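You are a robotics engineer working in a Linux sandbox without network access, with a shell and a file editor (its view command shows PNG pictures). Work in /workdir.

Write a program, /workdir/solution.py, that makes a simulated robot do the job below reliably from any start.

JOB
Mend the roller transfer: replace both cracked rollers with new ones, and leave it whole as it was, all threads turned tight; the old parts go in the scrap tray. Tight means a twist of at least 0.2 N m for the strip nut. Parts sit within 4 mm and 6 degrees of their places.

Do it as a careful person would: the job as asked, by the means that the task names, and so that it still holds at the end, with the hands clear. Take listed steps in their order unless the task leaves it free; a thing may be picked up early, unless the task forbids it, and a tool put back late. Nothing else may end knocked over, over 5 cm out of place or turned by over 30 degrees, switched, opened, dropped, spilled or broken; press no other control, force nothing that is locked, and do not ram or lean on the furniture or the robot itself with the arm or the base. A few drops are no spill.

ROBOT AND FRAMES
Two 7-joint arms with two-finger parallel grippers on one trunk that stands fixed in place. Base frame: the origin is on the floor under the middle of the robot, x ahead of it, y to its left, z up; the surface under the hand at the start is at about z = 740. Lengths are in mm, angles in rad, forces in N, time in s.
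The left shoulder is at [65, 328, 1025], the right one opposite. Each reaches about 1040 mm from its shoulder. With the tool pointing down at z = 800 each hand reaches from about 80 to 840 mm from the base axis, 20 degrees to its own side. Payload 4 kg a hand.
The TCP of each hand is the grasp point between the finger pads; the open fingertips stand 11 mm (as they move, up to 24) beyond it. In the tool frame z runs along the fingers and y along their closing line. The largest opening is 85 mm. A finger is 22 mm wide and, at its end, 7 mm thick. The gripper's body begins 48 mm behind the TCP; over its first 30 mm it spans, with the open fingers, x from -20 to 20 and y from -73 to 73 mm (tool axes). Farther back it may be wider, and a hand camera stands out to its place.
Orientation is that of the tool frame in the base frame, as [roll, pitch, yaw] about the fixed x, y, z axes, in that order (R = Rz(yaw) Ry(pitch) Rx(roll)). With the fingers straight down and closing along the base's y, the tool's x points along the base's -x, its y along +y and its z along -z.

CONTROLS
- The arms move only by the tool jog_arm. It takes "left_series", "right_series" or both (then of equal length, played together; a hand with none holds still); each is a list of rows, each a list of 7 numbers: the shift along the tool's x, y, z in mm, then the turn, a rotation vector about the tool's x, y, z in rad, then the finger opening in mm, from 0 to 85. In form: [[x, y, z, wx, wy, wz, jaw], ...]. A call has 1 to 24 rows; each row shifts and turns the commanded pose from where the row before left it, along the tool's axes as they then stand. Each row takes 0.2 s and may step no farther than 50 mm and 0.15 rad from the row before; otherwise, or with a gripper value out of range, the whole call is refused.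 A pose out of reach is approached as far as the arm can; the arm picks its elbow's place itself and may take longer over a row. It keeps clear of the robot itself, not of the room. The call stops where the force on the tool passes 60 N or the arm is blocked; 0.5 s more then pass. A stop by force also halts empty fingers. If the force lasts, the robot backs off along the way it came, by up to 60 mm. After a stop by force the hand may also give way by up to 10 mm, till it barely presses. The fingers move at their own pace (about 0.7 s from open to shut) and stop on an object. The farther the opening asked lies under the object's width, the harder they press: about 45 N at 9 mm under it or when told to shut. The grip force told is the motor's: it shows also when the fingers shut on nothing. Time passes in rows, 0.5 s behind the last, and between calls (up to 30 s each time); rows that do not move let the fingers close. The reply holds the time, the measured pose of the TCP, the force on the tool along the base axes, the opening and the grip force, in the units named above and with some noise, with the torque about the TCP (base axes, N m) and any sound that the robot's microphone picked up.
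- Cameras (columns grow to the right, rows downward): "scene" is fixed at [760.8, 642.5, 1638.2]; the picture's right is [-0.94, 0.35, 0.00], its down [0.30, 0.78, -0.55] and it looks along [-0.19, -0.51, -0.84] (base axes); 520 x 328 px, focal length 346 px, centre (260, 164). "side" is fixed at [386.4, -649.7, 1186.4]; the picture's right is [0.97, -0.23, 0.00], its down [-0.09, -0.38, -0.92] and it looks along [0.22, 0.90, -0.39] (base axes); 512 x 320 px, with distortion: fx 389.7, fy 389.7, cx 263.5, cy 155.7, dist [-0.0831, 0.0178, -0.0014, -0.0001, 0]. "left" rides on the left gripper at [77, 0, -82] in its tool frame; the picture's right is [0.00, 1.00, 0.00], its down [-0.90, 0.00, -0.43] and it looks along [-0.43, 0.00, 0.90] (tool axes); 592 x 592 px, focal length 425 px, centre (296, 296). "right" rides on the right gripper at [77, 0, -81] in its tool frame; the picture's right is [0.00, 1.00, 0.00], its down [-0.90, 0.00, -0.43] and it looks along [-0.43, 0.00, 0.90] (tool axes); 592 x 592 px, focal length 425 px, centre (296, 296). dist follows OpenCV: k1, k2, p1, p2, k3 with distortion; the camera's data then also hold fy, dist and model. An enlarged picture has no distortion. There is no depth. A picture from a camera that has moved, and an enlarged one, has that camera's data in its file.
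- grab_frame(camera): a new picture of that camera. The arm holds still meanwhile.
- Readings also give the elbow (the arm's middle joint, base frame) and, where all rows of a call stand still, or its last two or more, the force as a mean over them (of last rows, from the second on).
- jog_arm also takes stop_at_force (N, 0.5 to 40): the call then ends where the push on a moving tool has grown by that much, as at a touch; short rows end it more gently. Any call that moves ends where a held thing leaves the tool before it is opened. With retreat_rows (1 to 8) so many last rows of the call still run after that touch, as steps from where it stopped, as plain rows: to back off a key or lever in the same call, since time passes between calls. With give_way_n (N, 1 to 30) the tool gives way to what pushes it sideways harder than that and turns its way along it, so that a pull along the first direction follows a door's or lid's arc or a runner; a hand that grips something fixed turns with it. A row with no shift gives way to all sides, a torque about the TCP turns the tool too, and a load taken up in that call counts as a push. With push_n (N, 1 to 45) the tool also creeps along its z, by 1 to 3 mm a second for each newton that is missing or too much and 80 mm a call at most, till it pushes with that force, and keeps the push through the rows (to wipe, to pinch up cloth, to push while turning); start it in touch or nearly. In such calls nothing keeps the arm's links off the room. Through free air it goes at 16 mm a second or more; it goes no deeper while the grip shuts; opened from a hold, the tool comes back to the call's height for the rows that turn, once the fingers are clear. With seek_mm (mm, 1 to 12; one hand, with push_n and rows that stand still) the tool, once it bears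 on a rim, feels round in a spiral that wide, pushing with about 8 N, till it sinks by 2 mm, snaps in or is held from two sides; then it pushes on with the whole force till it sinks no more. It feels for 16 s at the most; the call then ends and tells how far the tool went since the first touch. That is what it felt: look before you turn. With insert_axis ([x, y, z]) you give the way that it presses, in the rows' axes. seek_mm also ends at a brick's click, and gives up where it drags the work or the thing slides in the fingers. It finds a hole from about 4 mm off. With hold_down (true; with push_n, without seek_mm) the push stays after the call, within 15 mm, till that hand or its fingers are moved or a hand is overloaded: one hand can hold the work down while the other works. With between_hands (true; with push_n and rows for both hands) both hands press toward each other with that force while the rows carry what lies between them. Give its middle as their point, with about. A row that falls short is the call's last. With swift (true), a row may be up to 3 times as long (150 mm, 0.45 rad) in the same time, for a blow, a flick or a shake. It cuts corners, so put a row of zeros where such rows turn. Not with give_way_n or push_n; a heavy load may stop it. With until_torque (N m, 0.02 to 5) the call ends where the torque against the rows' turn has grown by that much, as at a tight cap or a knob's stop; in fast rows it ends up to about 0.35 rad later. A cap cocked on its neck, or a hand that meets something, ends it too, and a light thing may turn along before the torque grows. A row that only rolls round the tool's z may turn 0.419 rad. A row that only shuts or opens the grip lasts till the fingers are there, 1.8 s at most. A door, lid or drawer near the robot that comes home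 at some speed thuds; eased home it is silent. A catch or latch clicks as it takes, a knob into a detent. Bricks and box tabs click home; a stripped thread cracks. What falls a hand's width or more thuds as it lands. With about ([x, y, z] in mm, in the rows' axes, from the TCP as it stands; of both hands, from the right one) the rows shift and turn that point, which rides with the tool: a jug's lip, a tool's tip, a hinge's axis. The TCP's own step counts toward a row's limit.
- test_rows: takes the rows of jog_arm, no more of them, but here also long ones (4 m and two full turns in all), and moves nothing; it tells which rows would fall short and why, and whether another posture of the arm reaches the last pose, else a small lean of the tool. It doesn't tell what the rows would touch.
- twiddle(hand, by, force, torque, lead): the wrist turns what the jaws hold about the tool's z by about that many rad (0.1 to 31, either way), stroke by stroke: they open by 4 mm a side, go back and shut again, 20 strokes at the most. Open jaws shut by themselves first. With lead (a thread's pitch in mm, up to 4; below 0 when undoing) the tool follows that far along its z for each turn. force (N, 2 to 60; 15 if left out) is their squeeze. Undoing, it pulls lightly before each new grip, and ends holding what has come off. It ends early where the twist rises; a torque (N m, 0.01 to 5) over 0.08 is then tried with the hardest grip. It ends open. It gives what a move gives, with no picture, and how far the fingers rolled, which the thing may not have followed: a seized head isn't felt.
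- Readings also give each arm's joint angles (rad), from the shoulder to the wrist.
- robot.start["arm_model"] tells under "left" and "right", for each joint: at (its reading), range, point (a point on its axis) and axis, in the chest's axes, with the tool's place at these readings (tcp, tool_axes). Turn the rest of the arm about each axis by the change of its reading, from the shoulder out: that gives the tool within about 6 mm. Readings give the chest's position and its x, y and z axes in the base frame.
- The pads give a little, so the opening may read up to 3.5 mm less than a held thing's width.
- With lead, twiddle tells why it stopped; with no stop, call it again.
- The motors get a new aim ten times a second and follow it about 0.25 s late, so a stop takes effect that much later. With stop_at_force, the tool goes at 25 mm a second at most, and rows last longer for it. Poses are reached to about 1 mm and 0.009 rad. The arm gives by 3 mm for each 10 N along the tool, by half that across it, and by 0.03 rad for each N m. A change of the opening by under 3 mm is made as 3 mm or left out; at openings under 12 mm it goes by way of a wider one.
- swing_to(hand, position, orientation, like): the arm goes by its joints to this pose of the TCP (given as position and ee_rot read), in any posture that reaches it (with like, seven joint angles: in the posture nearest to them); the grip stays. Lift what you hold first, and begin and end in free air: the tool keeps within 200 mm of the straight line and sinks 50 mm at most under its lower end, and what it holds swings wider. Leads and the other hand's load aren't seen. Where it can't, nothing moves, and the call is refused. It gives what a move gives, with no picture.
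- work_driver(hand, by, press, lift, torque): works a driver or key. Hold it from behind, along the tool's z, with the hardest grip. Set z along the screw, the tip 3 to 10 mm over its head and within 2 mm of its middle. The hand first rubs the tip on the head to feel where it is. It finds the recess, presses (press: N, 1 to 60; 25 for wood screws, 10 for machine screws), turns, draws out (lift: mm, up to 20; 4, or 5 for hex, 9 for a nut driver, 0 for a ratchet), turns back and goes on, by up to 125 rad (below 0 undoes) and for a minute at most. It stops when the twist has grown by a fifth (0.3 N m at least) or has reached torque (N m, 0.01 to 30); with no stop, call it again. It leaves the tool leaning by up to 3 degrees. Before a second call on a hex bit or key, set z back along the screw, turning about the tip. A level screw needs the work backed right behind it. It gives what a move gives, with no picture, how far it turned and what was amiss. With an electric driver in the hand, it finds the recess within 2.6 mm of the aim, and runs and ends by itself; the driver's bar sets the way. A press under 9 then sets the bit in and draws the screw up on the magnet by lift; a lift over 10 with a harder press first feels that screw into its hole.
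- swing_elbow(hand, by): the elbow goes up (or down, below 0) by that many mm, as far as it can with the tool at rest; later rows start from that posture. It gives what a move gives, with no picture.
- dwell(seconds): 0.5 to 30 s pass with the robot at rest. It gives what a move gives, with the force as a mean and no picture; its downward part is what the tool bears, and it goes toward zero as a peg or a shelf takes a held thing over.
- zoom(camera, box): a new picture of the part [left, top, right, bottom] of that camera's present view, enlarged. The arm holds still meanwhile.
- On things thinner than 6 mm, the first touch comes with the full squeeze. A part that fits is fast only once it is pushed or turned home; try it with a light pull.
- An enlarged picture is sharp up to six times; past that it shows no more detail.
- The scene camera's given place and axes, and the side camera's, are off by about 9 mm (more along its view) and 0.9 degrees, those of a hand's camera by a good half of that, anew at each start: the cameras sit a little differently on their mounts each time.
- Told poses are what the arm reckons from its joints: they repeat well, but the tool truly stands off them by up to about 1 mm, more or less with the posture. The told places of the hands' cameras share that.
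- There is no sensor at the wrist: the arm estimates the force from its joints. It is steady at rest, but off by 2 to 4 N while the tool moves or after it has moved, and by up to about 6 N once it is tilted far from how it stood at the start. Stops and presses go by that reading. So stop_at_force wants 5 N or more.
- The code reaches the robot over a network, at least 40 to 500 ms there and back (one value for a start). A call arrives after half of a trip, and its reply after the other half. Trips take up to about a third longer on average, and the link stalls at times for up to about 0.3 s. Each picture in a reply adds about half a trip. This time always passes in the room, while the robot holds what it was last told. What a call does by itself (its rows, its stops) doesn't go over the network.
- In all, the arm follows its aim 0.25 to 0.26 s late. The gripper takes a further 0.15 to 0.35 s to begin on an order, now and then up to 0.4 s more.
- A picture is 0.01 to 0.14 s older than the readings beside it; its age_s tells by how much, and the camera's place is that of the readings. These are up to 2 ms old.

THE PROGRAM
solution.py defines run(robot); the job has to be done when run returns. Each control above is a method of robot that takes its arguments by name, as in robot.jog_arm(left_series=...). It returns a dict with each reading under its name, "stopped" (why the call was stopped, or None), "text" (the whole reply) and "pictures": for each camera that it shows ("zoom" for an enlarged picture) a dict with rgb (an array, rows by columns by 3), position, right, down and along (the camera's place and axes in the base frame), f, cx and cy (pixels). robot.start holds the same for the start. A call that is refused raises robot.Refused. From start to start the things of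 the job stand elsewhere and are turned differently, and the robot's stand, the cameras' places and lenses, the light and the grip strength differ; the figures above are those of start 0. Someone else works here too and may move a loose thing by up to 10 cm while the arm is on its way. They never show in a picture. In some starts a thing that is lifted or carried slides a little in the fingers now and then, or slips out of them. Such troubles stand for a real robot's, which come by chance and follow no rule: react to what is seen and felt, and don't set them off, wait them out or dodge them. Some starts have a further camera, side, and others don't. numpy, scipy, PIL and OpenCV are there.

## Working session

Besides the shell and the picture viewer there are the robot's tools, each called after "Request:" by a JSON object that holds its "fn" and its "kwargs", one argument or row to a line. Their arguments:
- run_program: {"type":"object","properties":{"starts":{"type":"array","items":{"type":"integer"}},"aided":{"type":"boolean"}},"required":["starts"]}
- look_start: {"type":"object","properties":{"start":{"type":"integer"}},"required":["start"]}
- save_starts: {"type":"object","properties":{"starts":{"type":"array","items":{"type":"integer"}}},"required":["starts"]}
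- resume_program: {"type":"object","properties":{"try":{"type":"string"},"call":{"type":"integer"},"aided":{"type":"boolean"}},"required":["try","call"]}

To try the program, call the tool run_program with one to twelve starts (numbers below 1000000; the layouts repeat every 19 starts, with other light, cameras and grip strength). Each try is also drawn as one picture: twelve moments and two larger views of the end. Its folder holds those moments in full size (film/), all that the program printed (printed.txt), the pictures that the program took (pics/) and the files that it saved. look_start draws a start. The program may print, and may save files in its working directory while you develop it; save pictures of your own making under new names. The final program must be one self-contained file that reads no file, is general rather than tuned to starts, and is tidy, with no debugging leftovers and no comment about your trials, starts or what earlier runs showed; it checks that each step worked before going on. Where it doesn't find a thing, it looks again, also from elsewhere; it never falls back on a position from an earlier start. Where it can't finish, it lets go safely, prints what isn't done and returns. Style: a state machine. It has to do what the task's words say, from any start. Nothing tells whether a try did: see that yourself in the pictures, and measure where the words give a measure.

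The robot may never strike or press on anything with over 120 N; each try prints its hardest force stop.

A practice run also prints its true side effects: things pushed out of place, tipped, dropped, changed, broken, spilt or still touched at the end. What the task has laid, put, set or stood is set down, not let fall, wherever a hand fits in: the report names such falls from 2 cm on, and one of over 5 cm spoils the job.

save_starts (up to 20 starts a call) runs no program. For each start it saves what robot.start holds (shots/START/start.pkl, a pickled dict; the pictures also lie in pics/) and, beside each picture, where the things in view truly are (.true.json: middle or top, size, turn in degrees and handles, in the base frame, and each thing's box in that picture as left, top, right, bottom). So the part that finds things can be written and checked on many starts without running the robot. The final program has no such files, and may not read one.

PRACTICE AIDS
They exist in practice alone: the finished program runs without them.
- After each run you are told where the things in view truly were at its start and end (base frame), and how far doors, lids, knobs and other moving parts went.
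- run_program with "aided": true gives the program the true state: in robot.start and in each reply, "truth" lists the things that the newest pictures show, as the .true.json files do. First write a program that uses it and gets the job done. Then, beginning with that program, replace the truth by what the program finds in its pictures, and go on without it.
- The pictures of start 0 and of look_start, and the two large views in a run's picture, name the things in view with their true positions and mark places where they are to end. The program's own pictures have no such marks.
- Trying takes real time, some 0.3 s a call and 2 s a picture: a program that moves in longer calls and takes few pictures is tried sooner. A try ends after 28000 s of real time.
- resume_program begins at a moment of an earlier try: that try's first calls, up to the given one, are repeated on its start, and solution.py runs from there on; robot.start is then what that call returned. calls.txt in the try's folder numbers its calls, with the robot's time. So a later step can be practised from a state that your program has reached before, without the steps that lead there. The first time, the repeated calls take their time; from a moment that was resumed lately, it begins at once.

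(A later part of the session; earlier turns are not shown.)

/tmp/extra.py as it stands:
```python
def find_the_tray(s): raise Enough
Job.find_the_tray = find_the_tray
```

```bash
cd /workdir; ls; cat build.sh; md5sum solution.py /tmp/final_020.py; wc -l src/*.py; diff -ru src_023 src | head -400
```

```text
build.sh
dev
pics
runs
shots
solution.py
src
src_012
src_013
src_014
src_016
src_023
start0
v
#!/bin/bash
# build.sh [debug [extra.py]]
cd /workdir
cat src/a_base.py src/b_view.py src/c_fit.py src/d_parts.py src/e_arm.py src/f_job.py > /tmp/sol.py
if [ "$1" = debug ]; then cat dev/debug.py >> /tmp/sol.py; fi
if [ -n "$2" ]; then cat "$2" >> /tmp/sol.py; fi
python3 -m py_compile /tmp/sol.py && cp /tmp/sol.py solution.py && wc -l solution.py
python3 -m pyflakes solution.py 2>/dev/null
090a2b3f2b13d0ce0956cd73bf3bf164  solution.py
090a2b3f2b13d0ce0956cd73bf3bf164  /tmp/final_020.py
  133 src/a_base.py
  151 src/b_view.py
  178 src/c_fit.py
  287 src/d_parts.py
  256 src/e_arm.py
  767 src/f_job.py
 1772 total
diff -ru src_023/a_base.py src/a_base.py
--- src_023/a_base.py	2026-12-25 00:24:25.770462008 +0000
+++ src/a_base.py	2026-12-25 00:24:25.788265567 +0000
@@ -116,6 +116,11 @@
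     return Pose(p, rot(UP * yaw))
 
 
+def opposed(a, b):
+    """Whether two poses of a long part lie end for end."""
+    return bool(a.R[:, 0] @ b.R[:, 0] < 0)
+
+
 def tool_axes(yaw, lean):
     """Fingers down and the camera toward yaw; a lean swings the wrist the other way."""
     return rot(UP * yaw) @ rot([0, -lean, 0]) @ DOWN
diff -ru src_023/c_fit.py src/c_fit.py
--- src_023/c_fit.py	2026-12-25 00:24:25.770474383 +0000
+++ src/c_fit.py	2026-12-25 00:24:25.787621855 +0000
@@ -48,8 +48,12 @@
     return np.concatenate(edges)
 
 
+def hole_model(eye, count=36):
+    return circle([0, 0, 6], -3.65, count)
+
+
 def strip_model(eye):
-    return np.concatenate([rectangle(145, 7, 6, 2, (72, 6)), circle([0, 0, 6], -3.3, 20)]
+    return np.concatenate([rectangle(145, 7, 6, 2, (72, 6)), hole_model(eye, 20)]
                           + [circle([x, 0, 6], -3.3, 12) for x in (-133, 133)])
 
 
diff -ru src_023/d_parts.py src/d_parts.py
--- src_023/d_parts.py	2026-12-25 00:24:25.770063457 +0000
+++ src/d_parts.py	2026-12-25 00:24:25.787907804 +0000
@@ -97,6 +97,33 @@
     return measure_nut(views, guess, table) if kind is NUT else measure_bar(views, kind, guess, table)
 
 
+def find_hole(view, strip):
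+    """Slides a strip along itself onto its middle hole, which may show only as a darker green."""
+    sigma = [3, 0.3, 1e-4, 1e-4, 1e-4, 1e-4]
+    fits = [fit([view], strip.nudged([x, 0, 0, 0, 0, 0]), hole_model, 'any', sigma, (6, 3, 2, 2))
+            for x in range(-18, 19, 3)]
+    return max(fits, key=lambda found: found.support)
+
+
+def measure_held(view, kind, expected):
+    """Fits a part between the fingers, where it may have slid or tilted."""
+    slides = (0,) if kind is STRIP else (0, 4, -4, 9, -9)
+    guesses = [expected.nudged([x, 0, z, 0, pitch, 0])
+               for pitch, x, z in product((0, 0.15, -0.15), slides, (0, -4))]
+    if kind is NUT:
+        guesses = [pose.turned(yaw) for pose in guesses for yaw in (0, 0.26)]
+    sigma = [5, 0.7, 3, 1e-4, 0.1, 0.2 if kind is NUT else 0.01]
+    found = best_fit([view], guesses, kind.model, kind.colour, sigma, good=0.85)
+    return find_hole(view, found.pose) if kind is STRIP and found.support > 0.5 else found
+
+
+def refine_held(view, kind, guess):
+    """The same for a nut or a strip in an enlarged picture."""
+    sigma = [2, 0.7, 2, 1e-4, 0.05, 0.1] if kind is NUT else [2, 0.7, 2, 1e-4, 1e-3, 1e-3]
+    found = fit([view], guess, kind.model, kind.colour, sigma, (10, 6, 3, 2, 2))
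+    return find_hole(view, found.pose) if kind is STRIP else found
+
+
 def spot_transfer(view, near):
     """Rough poses of the transfer, known by its two green strips."""
     top = STRIP_Z + STRIP.rest
diff -ru src_023/e_arm.py src/e_arm.py
--- src_023/e_arm.py	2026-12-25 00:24:25.770279287 +0000
+++ src/e_arm.py	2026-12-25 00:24:25.789164599 +0000
@@ -12,6 +12,7 @@
         self.aim, self.jaw = self.pose, OPEN
         self.at_home, self.stuck = False, False
         self.part, self.hold = None, None   # what it holds, and that part's pose in the tool's axes
+        self.reversed = False               # whether that pose lies end for end to the part's own
         self.transfer = None                # the transfer's pose as this arm measures it
         self.mount, self.gain = CAMERA_MOUNT, np.ones(3)
         self.offsets = None                 # from the told TCP to the one that the camera's told place gives
@@ -48,9 +49,11 @@
         forearm, fingers = rot(across * droop) @ unit(way), tool.R[:, 2]
         return np.cross(forearm, fingers) @ across > 0.05 and -0.37 < forearm @ fingers < 0.97
 
+    def can_turn_to(self, tool):
+        return abs(wrap(tool_yaw(tool.R) - self.heading(tool.p))) < 2.7
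+
     def can_come_down_to(self, tool):
-        turn = wrap(tool_yaw(tool.R) - self.heading(tool.p))
-        return abs(turn) < 2.7 and self.reaches(tool) and self.reaches(tool.raised(85))
+        return self.can_turn_to(tool) and self.reaches(tool) and self.reaches(tool.raised(85))
 
     def within_reach(self, tool):
         """The pose, shifted toward or away from the shoulder as far as it takes to reach it."""
@@ -191,12 +194,13 @@
 
     def note_hold(self, part, hold):
         self.part, self.hold, part.state = part, hold, 'held'
+        self.reversed = opposed(self.pose @ hold, part.pose)
 
     def forget(self):
         """Notes where the held part is as the hand parts with it."""
         part, self.part = self.part, None
         pose = self.pose @ self.hold
-        part.pose, part.state = level(pose.p, pose.yaw), 'lost'
+        part.pose, part.state = level(pose.p, pose.yaw + np.pi * self.reversed), 'lost'
         return part
 
     def tool_for(self, pose):
@@ -239,20 +243,14 @@
         """Sees how the held part sits in the fingers; tells whether it could."""
         kind, view = self.part.kind, self.look()
         expected = view.tool @ self.hold
-        guesses = [expected.nudged([x, 0, z, 0, pitch, 0])
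-                   for pitch, x, z in product((0, 0.15, -0.15), (0, 4, -4, 9, -9), (0, -4))]
-        if kind is NUT:
-            guesses = [pose.turned(yaw) for pose in guesses for yaw in (0, 0.26)]
-        sigma = [5, 0.7, 3, 1e-4, 0.1, 0.2 if kind is NUT else 0.01]
-        found = best_fit([view], guesses, kind.model, kind.colour, sigma, good=0.85)
-        if found.support < 0.5:
+        pose, support = measure_held(view, kind, expected)
+        if support < 0.5:
             return False
         if kind in (NUT, STRIP):
-            view = self.zoom(view, found.pose.at([0 if kind is NUT else 14, 0, 3]), 24)
-            sigma = [2, 0.7, 2, 1e-4, 0.05, 0.1] if kind is NUT else [2, 0.7, 2, 1e-4, 1e-3, 1e-3]
-            closer = fit([view], found.pose, kind.model, kind.colour, sigma, (10, 6, 3, 2, 2))
-            found = closer if closer.support > 0.5 else found
+            view = self.zoom(view, pose.at([0 if kind is NUT else 14, 0, 3]), 24)
+            closer = refine_held(view, kind, pose)
+            pose = closer.pose if closer.support > 0.5 else pose
         if kind is NUT:
-            found = Fit(found.pose.nudged([0, 0, 0, 0, 0, -expected.twist_to(found.pose)[5]]), found.support)
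-        self.hold = view.tool.inverse() @ found.pose
+            pose = pose.nudged([0, 0, 0, 0, 0, -expected.twist_to(pose)[5]])
+        self.hold = view.tool.inverse() @ pose
         return True
diff -ru src_023/f_job.py src/f_job.py
--- src_023/f_job.py	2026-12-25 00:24:25.770437240 +0000
+++ src/f_job.py	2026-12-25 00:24:25.789070733 +0000
@@ -239,16 +239,12 @@
             raise Trouble(f'the {part} is not to be seen')
         if part.tipped:
             return self.tip_over
-        arm = self.worker(part)
-        pose = self.frame(arm, kind, part.pose)
-        lean = self.lean(arm, kind, [pose] + self.goals(arm, part))
-        if lean is None or not part.upright:
-            return self.lay_right
-        grip = plain_grip(kind, pose, lean)
-        if part.misses(grip.tool) > 1 or self.relief().shortfall(grip.tool, kind.width, grip.opening) > 2:
-            return self.lay_right
-        self.take(arm, grip)
-        return self.scrap if kind is CRACKED else self.insert
+        arm, relief = self.worker(part), self.relief()
+        for grip in self.direct_grips(arm, part) if part.upright else []:
+            if part.misses(grip.tool) < 2 and relief.shortfall(grip.tool, kind.width, grip.opening) <= 2:
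+                self.take(arm, grip)
+                return self.scrap if kind is CRACKED else self.insert
+        return self.lay_right
 
     def lay_right(self):
         """Takes a part that lies awkwardly, in the best grip that there is room for."""
@@ -420,6 +416,15 @@
         carried = [pose.at_height(max(pose.p[2], self.table + self.CARRY_Z)) for pose in poses]
         return arm.lean_for(kind, poses + carried)
 
+    def direct_grips(self, arm, part):
+        """Grips that reach a lying part and its goals; first one that puts a strip back as it came off."""
+        goals, poses = self.goals(arm, part), [self.frame(arm, part.kind, part.pose)]
+        if part.kind is STRIP and opposed(poses[0], part.pose) != opposed(goals[0], arm.transfer @ part.seat):
+            poses.insert(0, poses[0].turned(np.pi))
+        leans = [self.lean(arm, part.kind, [pose] + goals) for pose in poses]
+        grips = [plain_grip(part.kind, pose, lean) for pose, lean in zip(poses, leans) if lean is not None]
+        return [grip for grip in grips if arm.can_turn_to(grip.tool)]
+
     # --- looking
 
     def calibrate_camera(self, arm):
@@ -563,6 +568,8 @@
             pose = self.look_closely(part, part.pose.at_height(landed), arm)
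         pose = pose or self.search(near, find)
         if pose:
+            if part.pose and opposed(pose, part.pose):
+                pose = pose.nudged([0, 0, 0, 0, 0, np.pi])
             part.pose = pose.at_height(max(pose.p[2], self.table + part.kind.rest))
         return pose is not None
 
```

```bash
cd /workdir; cat src/a_base.py src/e_arm.py
```

```text
"""Mends the roller transfer.

The nuts and the guide strips come off and are laid on the table, the cracked
rollers go into the scrap tray, new ones go from the rack into their slots, and
the strips and nuts go back on. Everything is found with the hand cameras, which
are first calibrated on the transfer itself. A part that slips or is moved is
looked for and, where it lies awkwardly, laid right in front of the transfer.
Lengths are in mm, angles in rad.
"""
from collections import Counter, namedtuple
from functools import lru_cache
from itertools import product

import cv2
import numpy as np
from scipy.spatial.transform import Rotation

UP = np.array([0., 0., 1.])
DOWN = np.diag([1., -1., -1.])      # axes of a tool that points down, camera ahead
TABLE_GUESS = 740.

# The transfer, in its own axes: origin on the table under its middle, x along the rollers.
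STRIP_X = 69.
SLOTS_Y = (110., 66., 22., -22., -66., -110.)
PLATE_TOP, WALL_TOP, DOWEL_TOP, STUD_TOP = 5., 46., 55., 71.
ROLLER_Z, STRIP_Z, NUT_Z = 37., 52., 65.5
THREAD_LEAD, THREAD_TURNS = 1., 6.3
NUT_FLATS = 24.
TRAY_FLOOR, TRAY_RIM = 4., 40.

# The robot.
OPEN = 85.
FINGER_REACH, FINGER_HALF = 24., 11.
# Sections through a finger: how far behind its tip, how far out from its pad, and half how wide.
FINGER_SECTIONS = ((0, 7, 11), (18, 10, 11), (30, 19, 14), (39, 25, 17), (48, 31, 20),
                   (58, 37, 20), (68, 43, 20), (78, 49, 20), (88, 54, 20))
UPPER_ARM, FOREARM, WRIST_LENGTH = 421., 314., 310.
LEAST_SPAN, MOST_SPAN = 280., 712.   # from the shoulder to the wrist
HOME_JOINTS = [-0.4, 0.1, 0., 1.9, 0., 1.1, 0.]


class Trouble(Exception):
    """A step has not worked."""


# ---------------------------------------------------------------- geometry

def rot(vector):
    return cv2.Rodrigues(np.array(vector, float))[0]


def rotvec(matrix):
    return Rotation.from_matrix(matrix).as_rotvec()


def unit(v):
    return v / (np.linalg.norm(v, axis=-1, keepdims=True) + 1e-12)


def wrap(angle, period=2 * np.pi):
    return (angle + period / 2) % period - period / 2


def spacing(a, b):
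    """The distance between two points, seen from above."""
    return float(np.hypot(a[0] - b[0], a[1] - b[1]))


class Pose:
    """A place p and axes R (as columns)."""

    def __init__(self, p, axes=np.eye(3)):
        self.p, self.R = np.array(p, float), np.array(axes, float)

    def __matmul__(self, other):
        return Pose(self.at(other.p), self.R @ other.R)

    def inverse(self):
        return Pose(-self.R.T @ self.p, self.R.T)

    def at(self, local):
        return np.asarray(local, float) @ self.R.T + self.p

    def local(self, points):
        return (np.asarray(points, float) - self.p) @ self.R

    def moved(self, shift):
        return Pose(self.p + shift, self.R)

    def raised(self, by):
        return self.moved(UP * by)

    def at_height(self, z):
        return self.raised(z - self.p[2])

    def nudged(self, twist):
        """Shifted and turned along its own axes."""
        return self @ Pose(twist[:3], rot(twist[3:]))

    def turned(self, angle, about=None):
        """Turned about a plumb line."""
        about = self.p if about is None else about
        turn = rot(UP * angle)
        return Pose(about + turn @ (self.p - about), turn @ self.R)

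    def twist_to(self, other):
        step = self.inverse() @ other
        return np.r_[step.p, rotvec(step.R)]

    @property
    def yaw(self):
        return float(np.arctan2(self.R[1, 0], self.R[0, 0]))


def level(p, yaw=0.):
    return Pose(p, rot(UP * yaw))


def opposed(a, b):
    """Whether two poses of a long part lie end for end."""
    return bool(a.R[:, 0] @ b.R[:, 0] < 0)


def tool_axes(yaw, lean):
    """Fingers down and the camera toward yaw; a lean swings the wrist the other way."""
    return rot(UP * yaw) @ rot([0, -lean, 0]) @ DOWN


def tool_yaw(axes):
    return float(np.arctan2(axes[0, 1], -axes[1, 1]))


CAMERA_MOUNT = Pose([77., 0., -81.8], rot([0, -0.4452, 0]) @ rot(UP * np.pi / 2))


# ---------------------------------------------------------------- an arm

class Arm:
    """One arm with its camera. The readings are shared by both arms."""

    def __init__(self, robot, side, readings):
        self.robot, self.side, self.readings = robot, side, readings
        base = robot.start['arm_model'][side]['point'][0]
        self.shoulder = np.array(robot.start['chest position']) + [base[0], base[1], 0]
        self.aim, self.jaw = self.pose, OPEN
        self.at_home, self.stuck = False, False
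        self.part, self.hold = None, None   # what it holds, and that part's pose in the tool's axes
        self.reversed = False               # whether that pose lies end for end to the part's own
        self.transfer = None                # the transfer's pose as this arm measures it
        self.mount, self.gain = CAMERA_MOUNT, np.ones(3)
        self.offsets = None                 # from the told TCP to the one that the camera's told place gives
        self.match_readings([(self.pose, robot.start['pictures'][side])])

    # --- readings

    def read(self, name):
        return self.readings[f'{self.side}_{name}']

    @property
    def pose(self):
        return Pose(self.read('position'), Rotation.from_euler('xyz', self.read('ee_rot')).as_matrix())

    def grips(self, kind):
        return 0.45 * kind.width < self.read('width') < kind.width + 5

    # --- reach

    def heading(self, point):
        return float(np.arctan2(point[1] - self.shoulder[1], point[0] - self.shoulder[0]))

    def to_wrist(self, tool):
        return tool.at([0, 0, -WRIST_LENGTH]) - self.shoulder

    def reaches(self, tool):
        """Whether the arm gets there with its elbow up and its wrist bent downward."""
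        way = self.to_wrist(tool)
        span = np.linalg.norm(way)
        if not LEAST_SPAN < span < MOST_SPAN:
            return False
        across = unit(np.cross(UP, way))
        droop = np.arccos((span ** 2 + FOREARM ** 2 - UPPER_ARM ** 2) / (2 * span * FOREARM))
        forearm, fingers = rot(across * droop) @ unit(way), tool.R[:, 2]
        return np.cross(forearm, fingers) @ across > 0.05 and -0.37 < forearm @ fingers < 0.97

    def can_turn_to(self, tool):
        return abs(wrap(tool_yaw(tool.R) - self.heading(tool.p))) < 2.7

    def can_come_down_to(self, tool):
        return self.can_turn_to(tool) and self.reaches(tool) and self.reaches(tool.raised(85))

    def within_reach(self, tool):
        """The pose, shifted toward or away from the shoulder as far as it takes to reach it."""
        way = self.to_wrist(tool) * [1, 1, 0]
        poses = [tool.moved(t * (500 * unit(way) - way)) for t in np.linspace(0, 1, 60)]
        return next(filter(self.reaches, poses), poses[-1])

    @property
    def cramped(self):
        """Whether the arm has drifted into a posture that leaves its joints little room."""
        joints = self.read('joint angles')
        return abs(joints[2]) > 1.5 or abs(joints[4]) > 2 or joints[5] < 0

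    def facing(self, pose):
        """Of the two ways round to take a long part, the one with the camera away from the shoulder."""
        return pose if np.cos(pose.yaw - self.heading(pose.p)) >= 0 else pose.turned(np.pi)

    def lean_for(self, kind, poses):
        """A lean with which the hand holds a part at all these poses; None if there is none."""
        best = 0.3 if kind is STRIP else 0.   # it shows the camera the hole of a held strip
        for lean in sorted(np.arange(0, 0.66, 0.05), key=lambda lean: abs(lean - best)):
            if all(self.reaches(pose @ grasp(kind, lean)) for pose in poses):
                return float(lean)
        return None

    # --- motion

    def call(self, control, **arguments):
        reply = getattr(self.robot, control)(**arguments)
        self.readings.update(reply)
        return reply

    def swing_home(self):
        """Goes aside, into the posture that leaves the wrist most room to turn."""
        outward = 0.4 * np.sign(self.shoulder[1])
        home = Pose(self.shoulder + rot(UP * outward) @ [320, 0, 20], tool_axes(outward, 0))
        if not self.at_home:
            self.call('swing_to', hand=self.side, position=home.p.tolist(), like=HOME_JOINTS,
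                      orientation=Rotation.from_matrix(home.R).as_euler('xyz').tolist())
            self.aim, self.at_home, self.stuck = self.pose, True, False

    def play(self, steps, **options):
        """Runs steps of (pose, opening); tells whether they were stopped."""
        self.at_home = False
        for first in range(0, len(steps), 24):
            rows = []
            for pose, self.jaw in steps[first:first + 24]:
                twist = self.aim.twist_to(pose)
                twist = np.r_[twist[:3].round(1), twist[3:].round(3)]
                rows.append([*twist.tolist(), float(self.jaw)])
                self.aim = self.aim.nudged(twist)
            stopped = self.call('jog_arm', **{f'{self.side}_series': rows}, **options)['stopped']
            if stopped:
                self.aim = self.pose
            if self.part and not self.grips(self.part.kind):
                part = self.forget()
                raise Trouble(f'the {part} has slipped out of the fingers')
            if stopped:
                return True
        return False

    def line(self, start, goal, step=45., turn=0.14):
        """Poses along a straight line; the wrist turns the way round that keeps it in its range."""
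        yaws = [self.heading(end.p) + wrap(tool_yaw(end.R) - self.heading(end.p)) for end in (start, goal)]
        tilts = [rot(-UP * yaw) @ end.R for yaw, end in zip(yaws, (start, goal))]
        tilting = rotvec(tilts[1] @ tilts[0].T)
        count = int(max(np.linalg.norm(goal.p - start.p) / step,
                        np.hypot(yaws[1] - yaws[0], np.linalg.norm(tilting)) / turn)) + 1
        return [Pose(start.p + t * (goal.p - start.p),
                     rot(UP * (yaws[0] + t * (yaws[1] - yaws[0]))) @ rot(t * tilting) @ tilts[0])
                for t in np.arange(1, count + 1) / count]

    def move(self, *goals, jaw=None, step=45.):
        """Goes through free air, with a pause at each corner; a hand that falls short tries once more."""
        for corners, slack in ((goals, 3), (goals[-1:], 8)):
            poses = []
            for goal in corners:
                poses += poses[-1:] + self.line(poses[-1] if poses else self.aim, goal, step)
            stopped = self.play([(pose, self.jaw if jaw is None else jaw) for pose in poses])
            touching = np.linalg.norm(self.read('ft_force')) > 8
            if not stopped and np.linalg.norm(self.pose.p - self.aim.p) < (8 if touching else slack):
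                return
            self.aim = self.pose
            if stopped or touching:
                break
        else:
            self.stuck = True
        raise Trouble(f'the {self.side} hand did not get where it was sent')

    def travel(self, goal, clear, jaw=None):
        """Goes to a pose, crossing with the TCP no lower than clear."""
        corners = [end.at_height(clear) for end in (self.aim, goal) if end.p[2] < clear - 1]
        self.move(*corners, goal, jaw=jaw, step=30. if self.part else 45.)

    def rise(self, clear, height):
        """Goes straight up till it is clear, then on to a height and toward the middle of its reach."""
        way = self.to_wrist(self.aim) * [1, 1, 0]
        inward = 0.4 * (450 * unit(way) - way)
        for goal in (self.aim.at_height(clear), self.aim.at_height(height).moved(inward)):
            if self.aim.p[2] < goal.p[2] - 1:
                self.play([(pose, self.jaw) for pose in self.line(self.aim, goal, 30.)])
                self.aim = self.pose
        if self.aim.p[2] < clear - 5:
            raise Trouble(f'the {self.side} hand does not get clear')

    def settle(self, goal):
        """Closes in on a pose more finely than one move does."""
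        self.move(goal)
        for _ in range(4):
            miss = self.pose.twist_to(goal)
            if np.linalg.norm(miss[:2]) < 0.3 and np.linalg.norm(miss[3:]) < 0.004:
                break
            self.move(self.aim.nudged(0.7 * miss))
        self.aim = self.pose

    def feel(self, rise, force=7.):
        """Goes straight down (or up) slowly; tells whether it met something."""
        goal = self.aim.raised(rise)
        for _ in range(3):
            before = self.pose.p[2]
            steps = [(pose, self.jaw) for pose in self.line(self.aim, goal, 3.)]
            if not self.play(steps, stop_at_force=force):
                return False
            if abs(self.pose.p[2] - before) < 1 or abs(self.pose.p[2] - goal.p[2]) < 6:
                break
        return True

    def spin(self, start, about, angle, step):
        """Poses that follow a nut on its thread."""
        count = int(abs(angle) / step) + 1
        return [start.turned(angle * t, about).raised(THREAD_LEAD * angle * t / (2 * np.pi))
                for t in np.arange(1, count + 1) / count]

    # --- the grip

    def set_jaw(self, opening):
        self.play([(self.aim, opening)])

    def note_hold(self, part, hold):
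        self.part, self.hold, part.state = part, hold, 'held'
        self.reversed = opposed(self.pose @ hold, part.pose)

    def forget(self):
        """Notes where the held part is as the hand parts with it."""
        part, self.part = self.part, None
        pose = self.pose @ self.hold
        part.pose, part.state = level(pose.p, pose.yaw + np.pi * self.reversed), 'lost'
        return part

    def tool_for(self, pose):
        """The tool's pose that puts the held part at this one."""
        return pose @ self.hold.inverse()

    # --- pictures

    def match_readings(self, shots):
        """From pairs of pose and picture, finds an offset along the base's axes and one along the tool's."""
        rows = np.vstack([np.hstack([np.eye(3), pose.R]) for pose, _ in shots])
        misses = np.hstack([told_tool(picture).p - pose.p for pose, picture in shots])
        self.offsets = np.linalg.lstsq(rows, misses, rcond=None)[0].reshape(2, 3)

    def view_of(self, picture):
        tool = told_tool(picture)
        tool = tool.moved(-self.offsets[0] - tool.R @ self.offsets[1])
        return View(picture, tool, self.mount, self.read('width'), self.gain)

    def picture(self):
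        return self.robot.grab_frame(camera=self.side)['pictures'][self.side]

    def look(self):
        return self.view_of(self.picture())

    def zoom(self, view, point, radius):
        """An enlarged picture of what lies round a point of the present view."""
        size = view.rgb.shape[0]
        half = int(np.clip(radius * view.f / view.camera.local(point)[2], size / 12, size / 3))
        u, v = np.clip(view.project(point), half, size - half).astype(int).tolist()
        reply = self.robot.zoom(camera=self.side, box=[u - half, v - half, u + half, v + half])
        return self.view_of(reply['pictures']['zoom'])

    def viewpoint(self, point, distance, yaw, lean):
        """A pose that shows a point over the fingers, a little above the picture's middle."""
        axes, sight = tool_axes(yaw, lean), distance * unit(np.array([0, -0.15, 1]))
        return self.within_reach(Pose(point - axes @ self.mount.at(sight), axes))

    def measure_hold(self):
        """Sees how the held part sits in the fingers; tells whether it could."""
        kind, view = self.part.kind, self.look()
        expected = view.tool @ self.hold
        pose, support = measure_held(view, kind, expected)
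        if support < 0.5:
            return False
        if kind in (NUT, STRIP):
            view = self.zoom(view, pose.at([0 if kind is NUT else 14, 0, 3]), 24)
            closer = refine_held(view, kind, pose)
            pose = closer.pose if closer.support > 0.5 else pose
        if kind is NUT:
            pose = pose.nudged([0, 0, 0, 0, 0, -expected.twist_to(pose)[5]])
        self.hold = view.tool.inverse() @ pose
        return True
```

```bash
cd /workdir; sed -n 1,400p src/f_job.py
```

```text
# ---------------------------------------------------------------- the job

def search_pattern(yaw):
    """Offsets (x, y, yaw) to try round a stud, the nearest first."""
    offsets = [(0, 0, 0), (0, 1.2, 0), (0, -1.2, 0)] + [(0, 0, turn * yaw) for turn in (1, -1, 2, -2) if yaw]
    for radius, count in ((1.6, 6), (3., 10)):
        offsets += [(radius * np.cos(a), radius * np.sin(a), 0) for a in np.arange(count) * 2 * np.pi / count]
    return offsets


# From how far over its seat a part is lowered, how high it may stay, and the offsets to try.
INSERTION = {NUT: (11, 4.2, search_pattern(0)),
             STRIP: (29, 2.4, search_pattern(0.012)),
             ROLLER: (24, 4.2, [(x, 0, 0) for x in (0, 1.5, -1.5, 3, -3)] + [(0, 2, 0), (0, -2, 0)])}

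# Where along the transfer a camera looks, from how far, and the hand's turn and lean.
CALIBRATION_VIEWS = ((0, 310, 0, 0.45), (0, 270, 1.3, 0.7), (0, 260, 1.3, 0), (110, 240, 0, 0.2),
                     (-110, 240, 0, 0.2), (0, 260, -1.3, 0), (0, 270, -1.3, 0.7), (0, 220, 0, 0.45))


class Job:
    """The state machine. Each state does one step and returns the state that follows."""

    MOST_STEPS = 400
    TRIES = 10       # for one step on one part
    CARRY_Z = 88.    # over the table: the middle of a carried part
    DRAG = 22.       # how far a part is drawn at a time
    CLEAR_Z = 125.   # over the table: the TCP of an empty hand on its way

    def __init__(self, robot):
        self.robot = robot
        readings = dict(robot.start)
        self.arms = [Arm(robot, side, readings) for side in ('left', 'right')]
        self.arm, self.part = None, None        # the arm at work, and the part it works on
        self.table, self.transfer = TABLE_GUESS, None
        self.tray, self.lane = None, None       # the scrap tray, and the best place in it
        self.front, self.clutter = None, None   # a plan of the table before the transfer, and what lies there
        sides = (-STRIP_X, STRIP_X)
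        self.nuts = [Part(NUT, level([x, 0, NUT_Z]), 'seated') for x in sides]
        self.strips = [Part(STRIP, level([x, 0, STRIP_Z], np.pi / 2), 'seated') for x in sides]
        self.cracked, self.rollers = [], []
        self.failures = Counter()               # by state and part

    @property
    def parts(self):
        return self.nuts + self.strips + self.cracked + self.rollers

    def run(self):
        state = self.go_home
        for _ in range(self.MOST_STEPS):
            try:
                state = state()
            except (Trouble, self.robot.Refused) as trouble:
                print(f'{state.__name__}: {trouble}')
                self.failures[state, self.part] += 1
                state = self.back_off if max(self.failures.values()) < self.TRIES else None
            if state is None:
                break
        self.finish()

    def finish(self):
        """Sets down what may still be held, clears the hands and says how things stand."""
        try:
            if self.arm and self.arm.part:
                self.arm.feel(self.table - self.arm.pose.p[2])
                self.release(self.arm)
            self.back_off()
            self.use(None)
        except (Trouble, self.robot.Refused) as trouble:
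            print(f'finish: {trouble}')
        done = {NUT: 'tight', STRIP: 'seated', ROLLER: 'seated', CRACKED: 'scrapped'}
        undone = [f'the {part} is {part.state}' for part in self.parts if part.state != done[part.kind]]
        if not self.cracked:
            print('Not done: no roller has been replaced.')
        else:
            print('Not done: ' + ', '.join(undone) + '.' if undone else 'The transfer is mended.')

    # --- states: getting ready, and choosing what to do

    def go_home(self):
        for arm in self.arms:
            arm.swing_home()
        return self.choose_step

    def choose_step(self):
        """Picks the next part to work on, and what to do with it."""
        self.part = None
        if self.transfer is None:
            return self.find_the_transfer
        if not all(arm.transfer for arm in self.arms):
            return self.calibrate
        if self.tray is None:
            return self.find_the_tray
        steps = [(self.look_for_part, self.parts, ['lost'])]
        if (any(part.state != 'scrapped' for part in self.cracked)
                or any(part.state != 'seated' for part in self.rollers)
                or any(part.state == 'buried' for part in self.nuts)):
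            steps += [(self.take_off_nut, self.nuts, ['seated', 'tight']),
                      (self.take_out, self.strips + self.cracked, ['seated']),
                      (self.fetch, self.cracked, ['lying']),
                      (self.uncover, self.nuts, ['buried'])]
        steps += [(self.fetch, self.rollers + self.strips[::-1], ['lying']),
                  (self.grip_nut, self.nuts, ['seated']),
                  (self.fetch, self.nuts[::-1], ['lying'])]
        for step, parts, states in steps:
            self.part = next((part for part in parts if part.state in states), None)
            if self.part:
                return step
        return self.inspect

    def back_off(self):
        """After trouble: lays down what is held, or lifts the empty hand clear."""
        arm = self.arm
        if arm and arm.part:
            self.use(arm)
            return self.park
        if self.part:
            self.part.state = 'lost'
        if arm and arm.pose.p[2] < self.table + self.CLEAR_Z - 5:
            if arm.jaw == 0:
                arm.set_jaw(min(arm.read('width') + 10, OPEN))
            arm.feel(self.table + self.CLEAR_Z - arm.pose.p[2], 15)
        return self.choose_step

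    def find_the_transfer(self):
        self.transfer = self.search_for(np.array([600., 0., 0.]), spot_transfer, measure_transfer)
        if self.transfer is None:
            raise Trouble('the transfer is not to be seen')
        return self.choose_step

    def calibrate(self):
        """Calibrates a hand's camera on the transfer, and sees which rollers are cracked."""
        arm = self.use(next(arm for arm in [self.arm] + self.arms if arm.transfer is None))
        view = self.calibrate_camera(arm)
        seats = [level([0, y, ROLLER_Z]) for y in SLOTS_Y]
        cracked = [seat for seat in seats if slot_colour(view, arm.transfer @ seat) == 'wood']
        if len(cracked) == 2:
            self.cracked = [Part(CRACKED, seat, 'seated') for seat in cracked]
            self.rollers = [Part(ROLLER, seat, 'lost' if seat in cracked else 'seated') for seat in seats]
        elif not self.cracked:
            arm.transfer = None
            raise Trouble('it is not plain which two rollers are cracked')
        for part in self.parts:
            part.pose = self.transfer @ part.seat if part.state == 'seated' else None
        return self.choose_step

    def find_the_tray(self):
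        self.locate_tray()
        return self.choose_step

    def look_for_part(self):
        """Sees what has become of a part."""
        part, scrapped = self.part, sum(other.state == 'scrapped' for other in self.cracked)
        if part.kind is CRACKED and self.locate_tray() > scrapped:
            part.state = 'scrapped'
        elif not self.locate(part, self.arm if part.pose else None):
            if part.kind is not NUT or not self.over_transfer(part.pose.p, 40):
                raise Trouble(f'the {part} is not to be seen')
            part.state = 'buried'
        elif self.on_seat(part):
            part.state = 'seated'
        else:
            part.state = 'lying'
            if self.over_transfer(part.pose.p, 25):
                return self.fetch if part.kind in (ROLLER, CRACKED) else self.lay_right
        return self.choose_step

    def inspect(self):
        """A last look at the rollers; the strips and nuts were each seen in their places."""
        view = self.overview(self.transfer.p, self.arm)
        self.part = next((part for part in self.rollers
                          if slot_colour(view, self.arm.transfer @ part.seat) != 'white'), None)
        if self.part:
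            raise Trouble(f'the {self.part} does not show in its slot')
        return None

    # --- states: taking a part

    def take_off_nut(self):
        part, arm = self.part, self.worker(self.part)
        self.survey_front(arm)
        seat = self.seat_of(arm, part)
        lean, stroke = self.plan_strokes(arm, seat)
        start = level(seat.p, arm.heading(seat.p) - stroke / 2).at_height(part.pose.p[2])
        self.reach_round(arm, NUT, plain_grip(NUT, start, lean))
        for _ in range(int((THREAD_TURNS + 3) * 2 * np.pi / stroke)):
            poses = arm.spin(arm.aim, seat.p, stroke, 0.44)
            end = poses[-1]
            if arm.play([(pose, 0) for pose in poses + [end, end.raised(5)]], swift=True):
                raise Trouble(f'the {part} does not turn')
            if arm.pose.p[2] > end.p[2] + 2:
                arm.move(end)
                on_stud = arm.pose
                arm.note_hold(part, grasp(NUT, lean).inverse())
                if not arm.feel(14, 12):
                    self.note_seat(arm, on_stud)
                    return self.park
                arm.forget()
            self.turn_back(arm, end, end.turned(-stroke, seat.p), seat.p, -stroke)
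        raise Trouble(f'the {part} does not come off')

    def take_out(self):
        """Lifts a strip or a roller out of its seat."""
        part = self.part
        if part.kind is CRACKED:
            self.locate_tray()
        else:
            self.survey_front(self.worker(part))
        arm = self.worker(part)
        pose = arm.facing(arm.transfer @ part.seat)
        lean = self.lean(arm, part.kind, [pose] + self.goals(arm, part))
        if lean is None:
            return self.lay_right
        gripped = self.take(arm, plain_grip(part.kind, pose, lean))
        if part.kind is STRIP:
            self.note_seat(arm, gripped)
        else:
            for nut in self.nuts:
                nut.state = 'lost' if nut.state == 'buried' else nut.state
        return self.scrap if part.kind is CRACKED else self.park

    def uncover(self):
        """Turns to the roller that lies nearest over a buried nut."""
        nut = self.part
        seated = [part for part in self.rollers if part.state == 'seated']
        if not seated:
            raise Trouble(f'the {nut} is not to be had')
        self.part = min(seated, key=lambda part: spacing(part.pose.p, nut.pose.p))
        return self.take_out

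    def fetch(self):
        """Takes a lying part in a grip that will also do where it is to go."""
        part, kind = self.part, self.part.kind
        if kind is CRACKED:
            self.locate_tray()
        if not self.locate(part, self.worker(part)):
            raise Trouble(f'the {part} is not to be seen')
        if part.tipped:
            return self.tip_over
        arm, relief = self.worker(part), self.relief()
        for grip in self.direct_grips(arm, part) if part.upright else []:
            if part.misses(grip.tool) < 2 and relief.shortfall(grip.tool, kind.width, grip.opening) <= 2:
                self.take(arm, grip)
                return self.scrap if kind is CRACKED else self.insert
        return self.lay_right

    def lay_right(self):
        """Takes a part that lies awkwardly, in the best grip that there is room for."""
        part, kind, relief = self.part, self.part.kind, self.relief()
        scrapper, choices = self.worker(part) if kind is CRACKED else None, []
        effort = {arm: spacing(arm.shoulder, part.pose.p) / 2000 - 0.3 * (arm is scrapper)
                  for arm in self.arms}
        for grip, cost in righting_grips(kind, part.pose):
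            shortfall = relief.shortfall(grip.tool, kind.width, grip.opening)
            cost += 0.05 * shortfall + 0.5 * part.misses(grip.tool)
            if shortfall < kind.tip + 2.5:
                choices += [(cost + effort[arm], arm, grip, shortfall)
                            for arm in self.arms if arm.can_come_down_to(grip.tool)]
        if not choices:
            return self.drag_clear
        _, arm, grip, shortfall = min(choices, key=lambda choice: choice[0])
        self.survey_front(arm)
        self.take(arm, grip, shortfall)
        arm.move(arm.aim.raised(self.CARRY_Z - 29), step=20)
        if arm is scrapper and arm.can_come_down_to(arm.tool_for(arm.facing(self.lane))):
            return self.scrap
        return self.park

    def drag_clear(self):
        """Makes room round a part by drawing it away from what is near."""
        part, relief = self.part, self.relief()
        if part.kind is NUT and self.over_transfer(part.pose.p, -15) and self.covering(part):
            part.state = 'buried'
            return self.choose_step
        ways = [rot(UP * yaw)[:, 0] * self.DRAG for yaw in np.arange(16) * np.pi / 8]
        crowding = [[relief.crowding(part.kind, part.pose.moved(t * way)) for way in ways] for t in (0.5, 1)]
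        shift = ways[np.argmin(np.sum(crowding, 0))]
        if not self.draw(part.pose.p + UP * part.kind.rest, shift, range(4)):
            raise Trouble(f'there is no room for the fingers round the {part}')
        return self.look_for_part

    def tip_over(self):
        """Tips a strip from its side onto its face by drawing its upper edge to where the table is free."""
        pose = level(self.part.pose.p, self.part.pose.yaw)
        aside = (7.5, 6.3, 8.7)[len(self.part.bad_grips) % 3]
        for side in (pose, pose.turned(np.pi)):
            beside = side.at([[x, y, 0] for x in range(-145, 146, 10) for y in (0, 12, 24)])
            free = pose.p[2] < self.table + 11 and self.relief().heights(beside).max() <= self.table
            if free and self.draw(side.at([0, aside, 7]), side.R[:, 1] * self.DRAG, (1, 3)):
                return self.look_for_part
        return self.lay_right

    # --- states: putting the held part somewhere

    def park(self):
        """Lays the held part on the table in front of the transfer."""
        place = self.free_place(self.arm)
        # A part that touches down early in one place after another hangs lower in the fingers than thought.
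        slack = 10 + 10 * min(self.failures[self.park, self.part], 3)
        try:
            self.set_down(self.arm, place, slack)
        except Trouble:
            self.clutter |= np.linalg.norm(place.local(self.front.points), axis=-1) < 20
            raise
        self.part.state = 'lying'
        return self.choose_step

    def scrap(self):
        """Lays the held roller in the scrap tray."""
        arm, place = self.arm, self.arm.facing(self.lane)
        self.carry(arm, place.at_height(self.table + self.CARRY_Z))
        if not shows_tray_at(arm.look(), self.tray):
            raise Trouble('the scrap tray does not show where it was seen')
        self.set_down(arm, place, slack=30)
        return self.look_for_part

    def insert(self):
        """Lowers the held part into its seat; where it meets something, tries a little aside."""
        arm, part = self.arm, self.part
        seat, (above, slack, offsets) = self.goals(arm, part)[0], INSERTION[part.kind]
        self.carry(arm, seat.raised(above + 4))
        for x, y, yaw in offsets:
            arm.measure_hold()
            arm.settle(arm.tool_for(seat.nudged([x, y, above, 0, 0, yaw])))
            gap = self.lower(arm, seat)
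            if not -3 < gap < slack:
                arm.move(arm.tool_for(seat.raised(above + 4)), step=10)
                if gap < 0:
                    raise Trouble(f'the {part} sinks deeper than its place')
            elif part.kind is NUT:
                arm.forget()
                return self.screw_on
            else:
                self.release(arm)
                return self.look_for_part
        raise Trouble(f'the {part} does not go into its place')

    def grip_nut(self):
        """Takes hold of a nut that sits loose on its stud."""
        part, arm = self.part, self.worker(self.part)
        lean, _ = self.plan_strokes(arm, self.seat_of(arm, part))
        part.pose = self.goals(arm, part)[0].at_height(part.pose.p[2])
        self.reach_round(arm, NUT, plain_grip(NUT, part.pose, lean))
        return self.screw_on

    def screw_on(self):
        """Turns the gripped nut, which sits on its stud, until it is tight."""
        arm, part = self.arm, self.part
        seat = self.seat_of(arm, part)
        lean, stroke = self.plan_strokes(arm, seat)
        nut, turned, stalled = level(part.pose.p, tool_yaw(arm.aim.R)), 0., False
        while not (stalled and self.tighten(arm, nut.p)):
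            push = 1.5 if turned < 2.5 * np.pi and not stalled else 0.
            if stalled:
                stalled = False
            else:
                limit = {'until_torque': 0.3} if nut.p[2] < seat.p[2] + 3.5 else {}
                poses = arm.spin(arm.aim.raised(-push), nut.p, -stroke, 0.145)
                stalled = arm.play([(pose, 0) for pose in poses], **limit) or nut.p[2] < seat.p[2] + 0.1
            angle = (nut.yaw - tool_yaw(arm.aim.R) + 0.5) % (2 * np.pi) - 0.5
            turned += max(angle, 0.1)
            if turned > (THREAD_TURNS + 4) * 2 * np.pi:
                raise Trouble(f'the {part} does not get tight')
            nut = nut.at_height(max(nut.p[2] - THREAD_LEAD * angle / (2 * np.pi), seat.p[2]))
            self.turn_back(arm, arm.aim.raised(push), nut @ grasp(NUT, lean), nut.p, angle)
        arm.set_jaw(NUT.opening)
        arm.move(arm.aim.raised(30))
        return self.check_nut

    def check_nut(self):
        """Looks whether the tight nut is down on its strip; if not, it comes off again."""
        part, seat = self.part, self.arm.transfer @ self.part.seat
        if not self.locate(part, self.arm) or not self.on_seat(part):
            raise Trouble(f'the {part} does not show on its stud')
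        if part.pose.p[2] > seat.p[2] + 3.5:
            return self.take_off_nut
        part.state = 'tight'
        return self.choose_step

    # --- the hands

    def arm_for(self, point):
        return min(self.arms, key=lambda arm: spacing(arm.shoulder, point))

    def worker(self, part):
        """The arm that brings a part where it is to go."""
        if part.kind is CRACKED:
            return self.arm_for(self.tray.p)
        return self.arm_for(part.pose.p if part.kind is ROLLER else self.transfer.at(part.seat.p))

    def use(self, arm):
        """Clears the other arm out of this one's way, and straightens out a cramped one."""
        last = self.arm
        if last and (last.stuck or not last.part and (last is not arm or last.cramped)):
            last.rise(self.table + self.CLEAR_Z, self.table + 200)
            last.swing_home()
        self.arm = arm
        return arm
```

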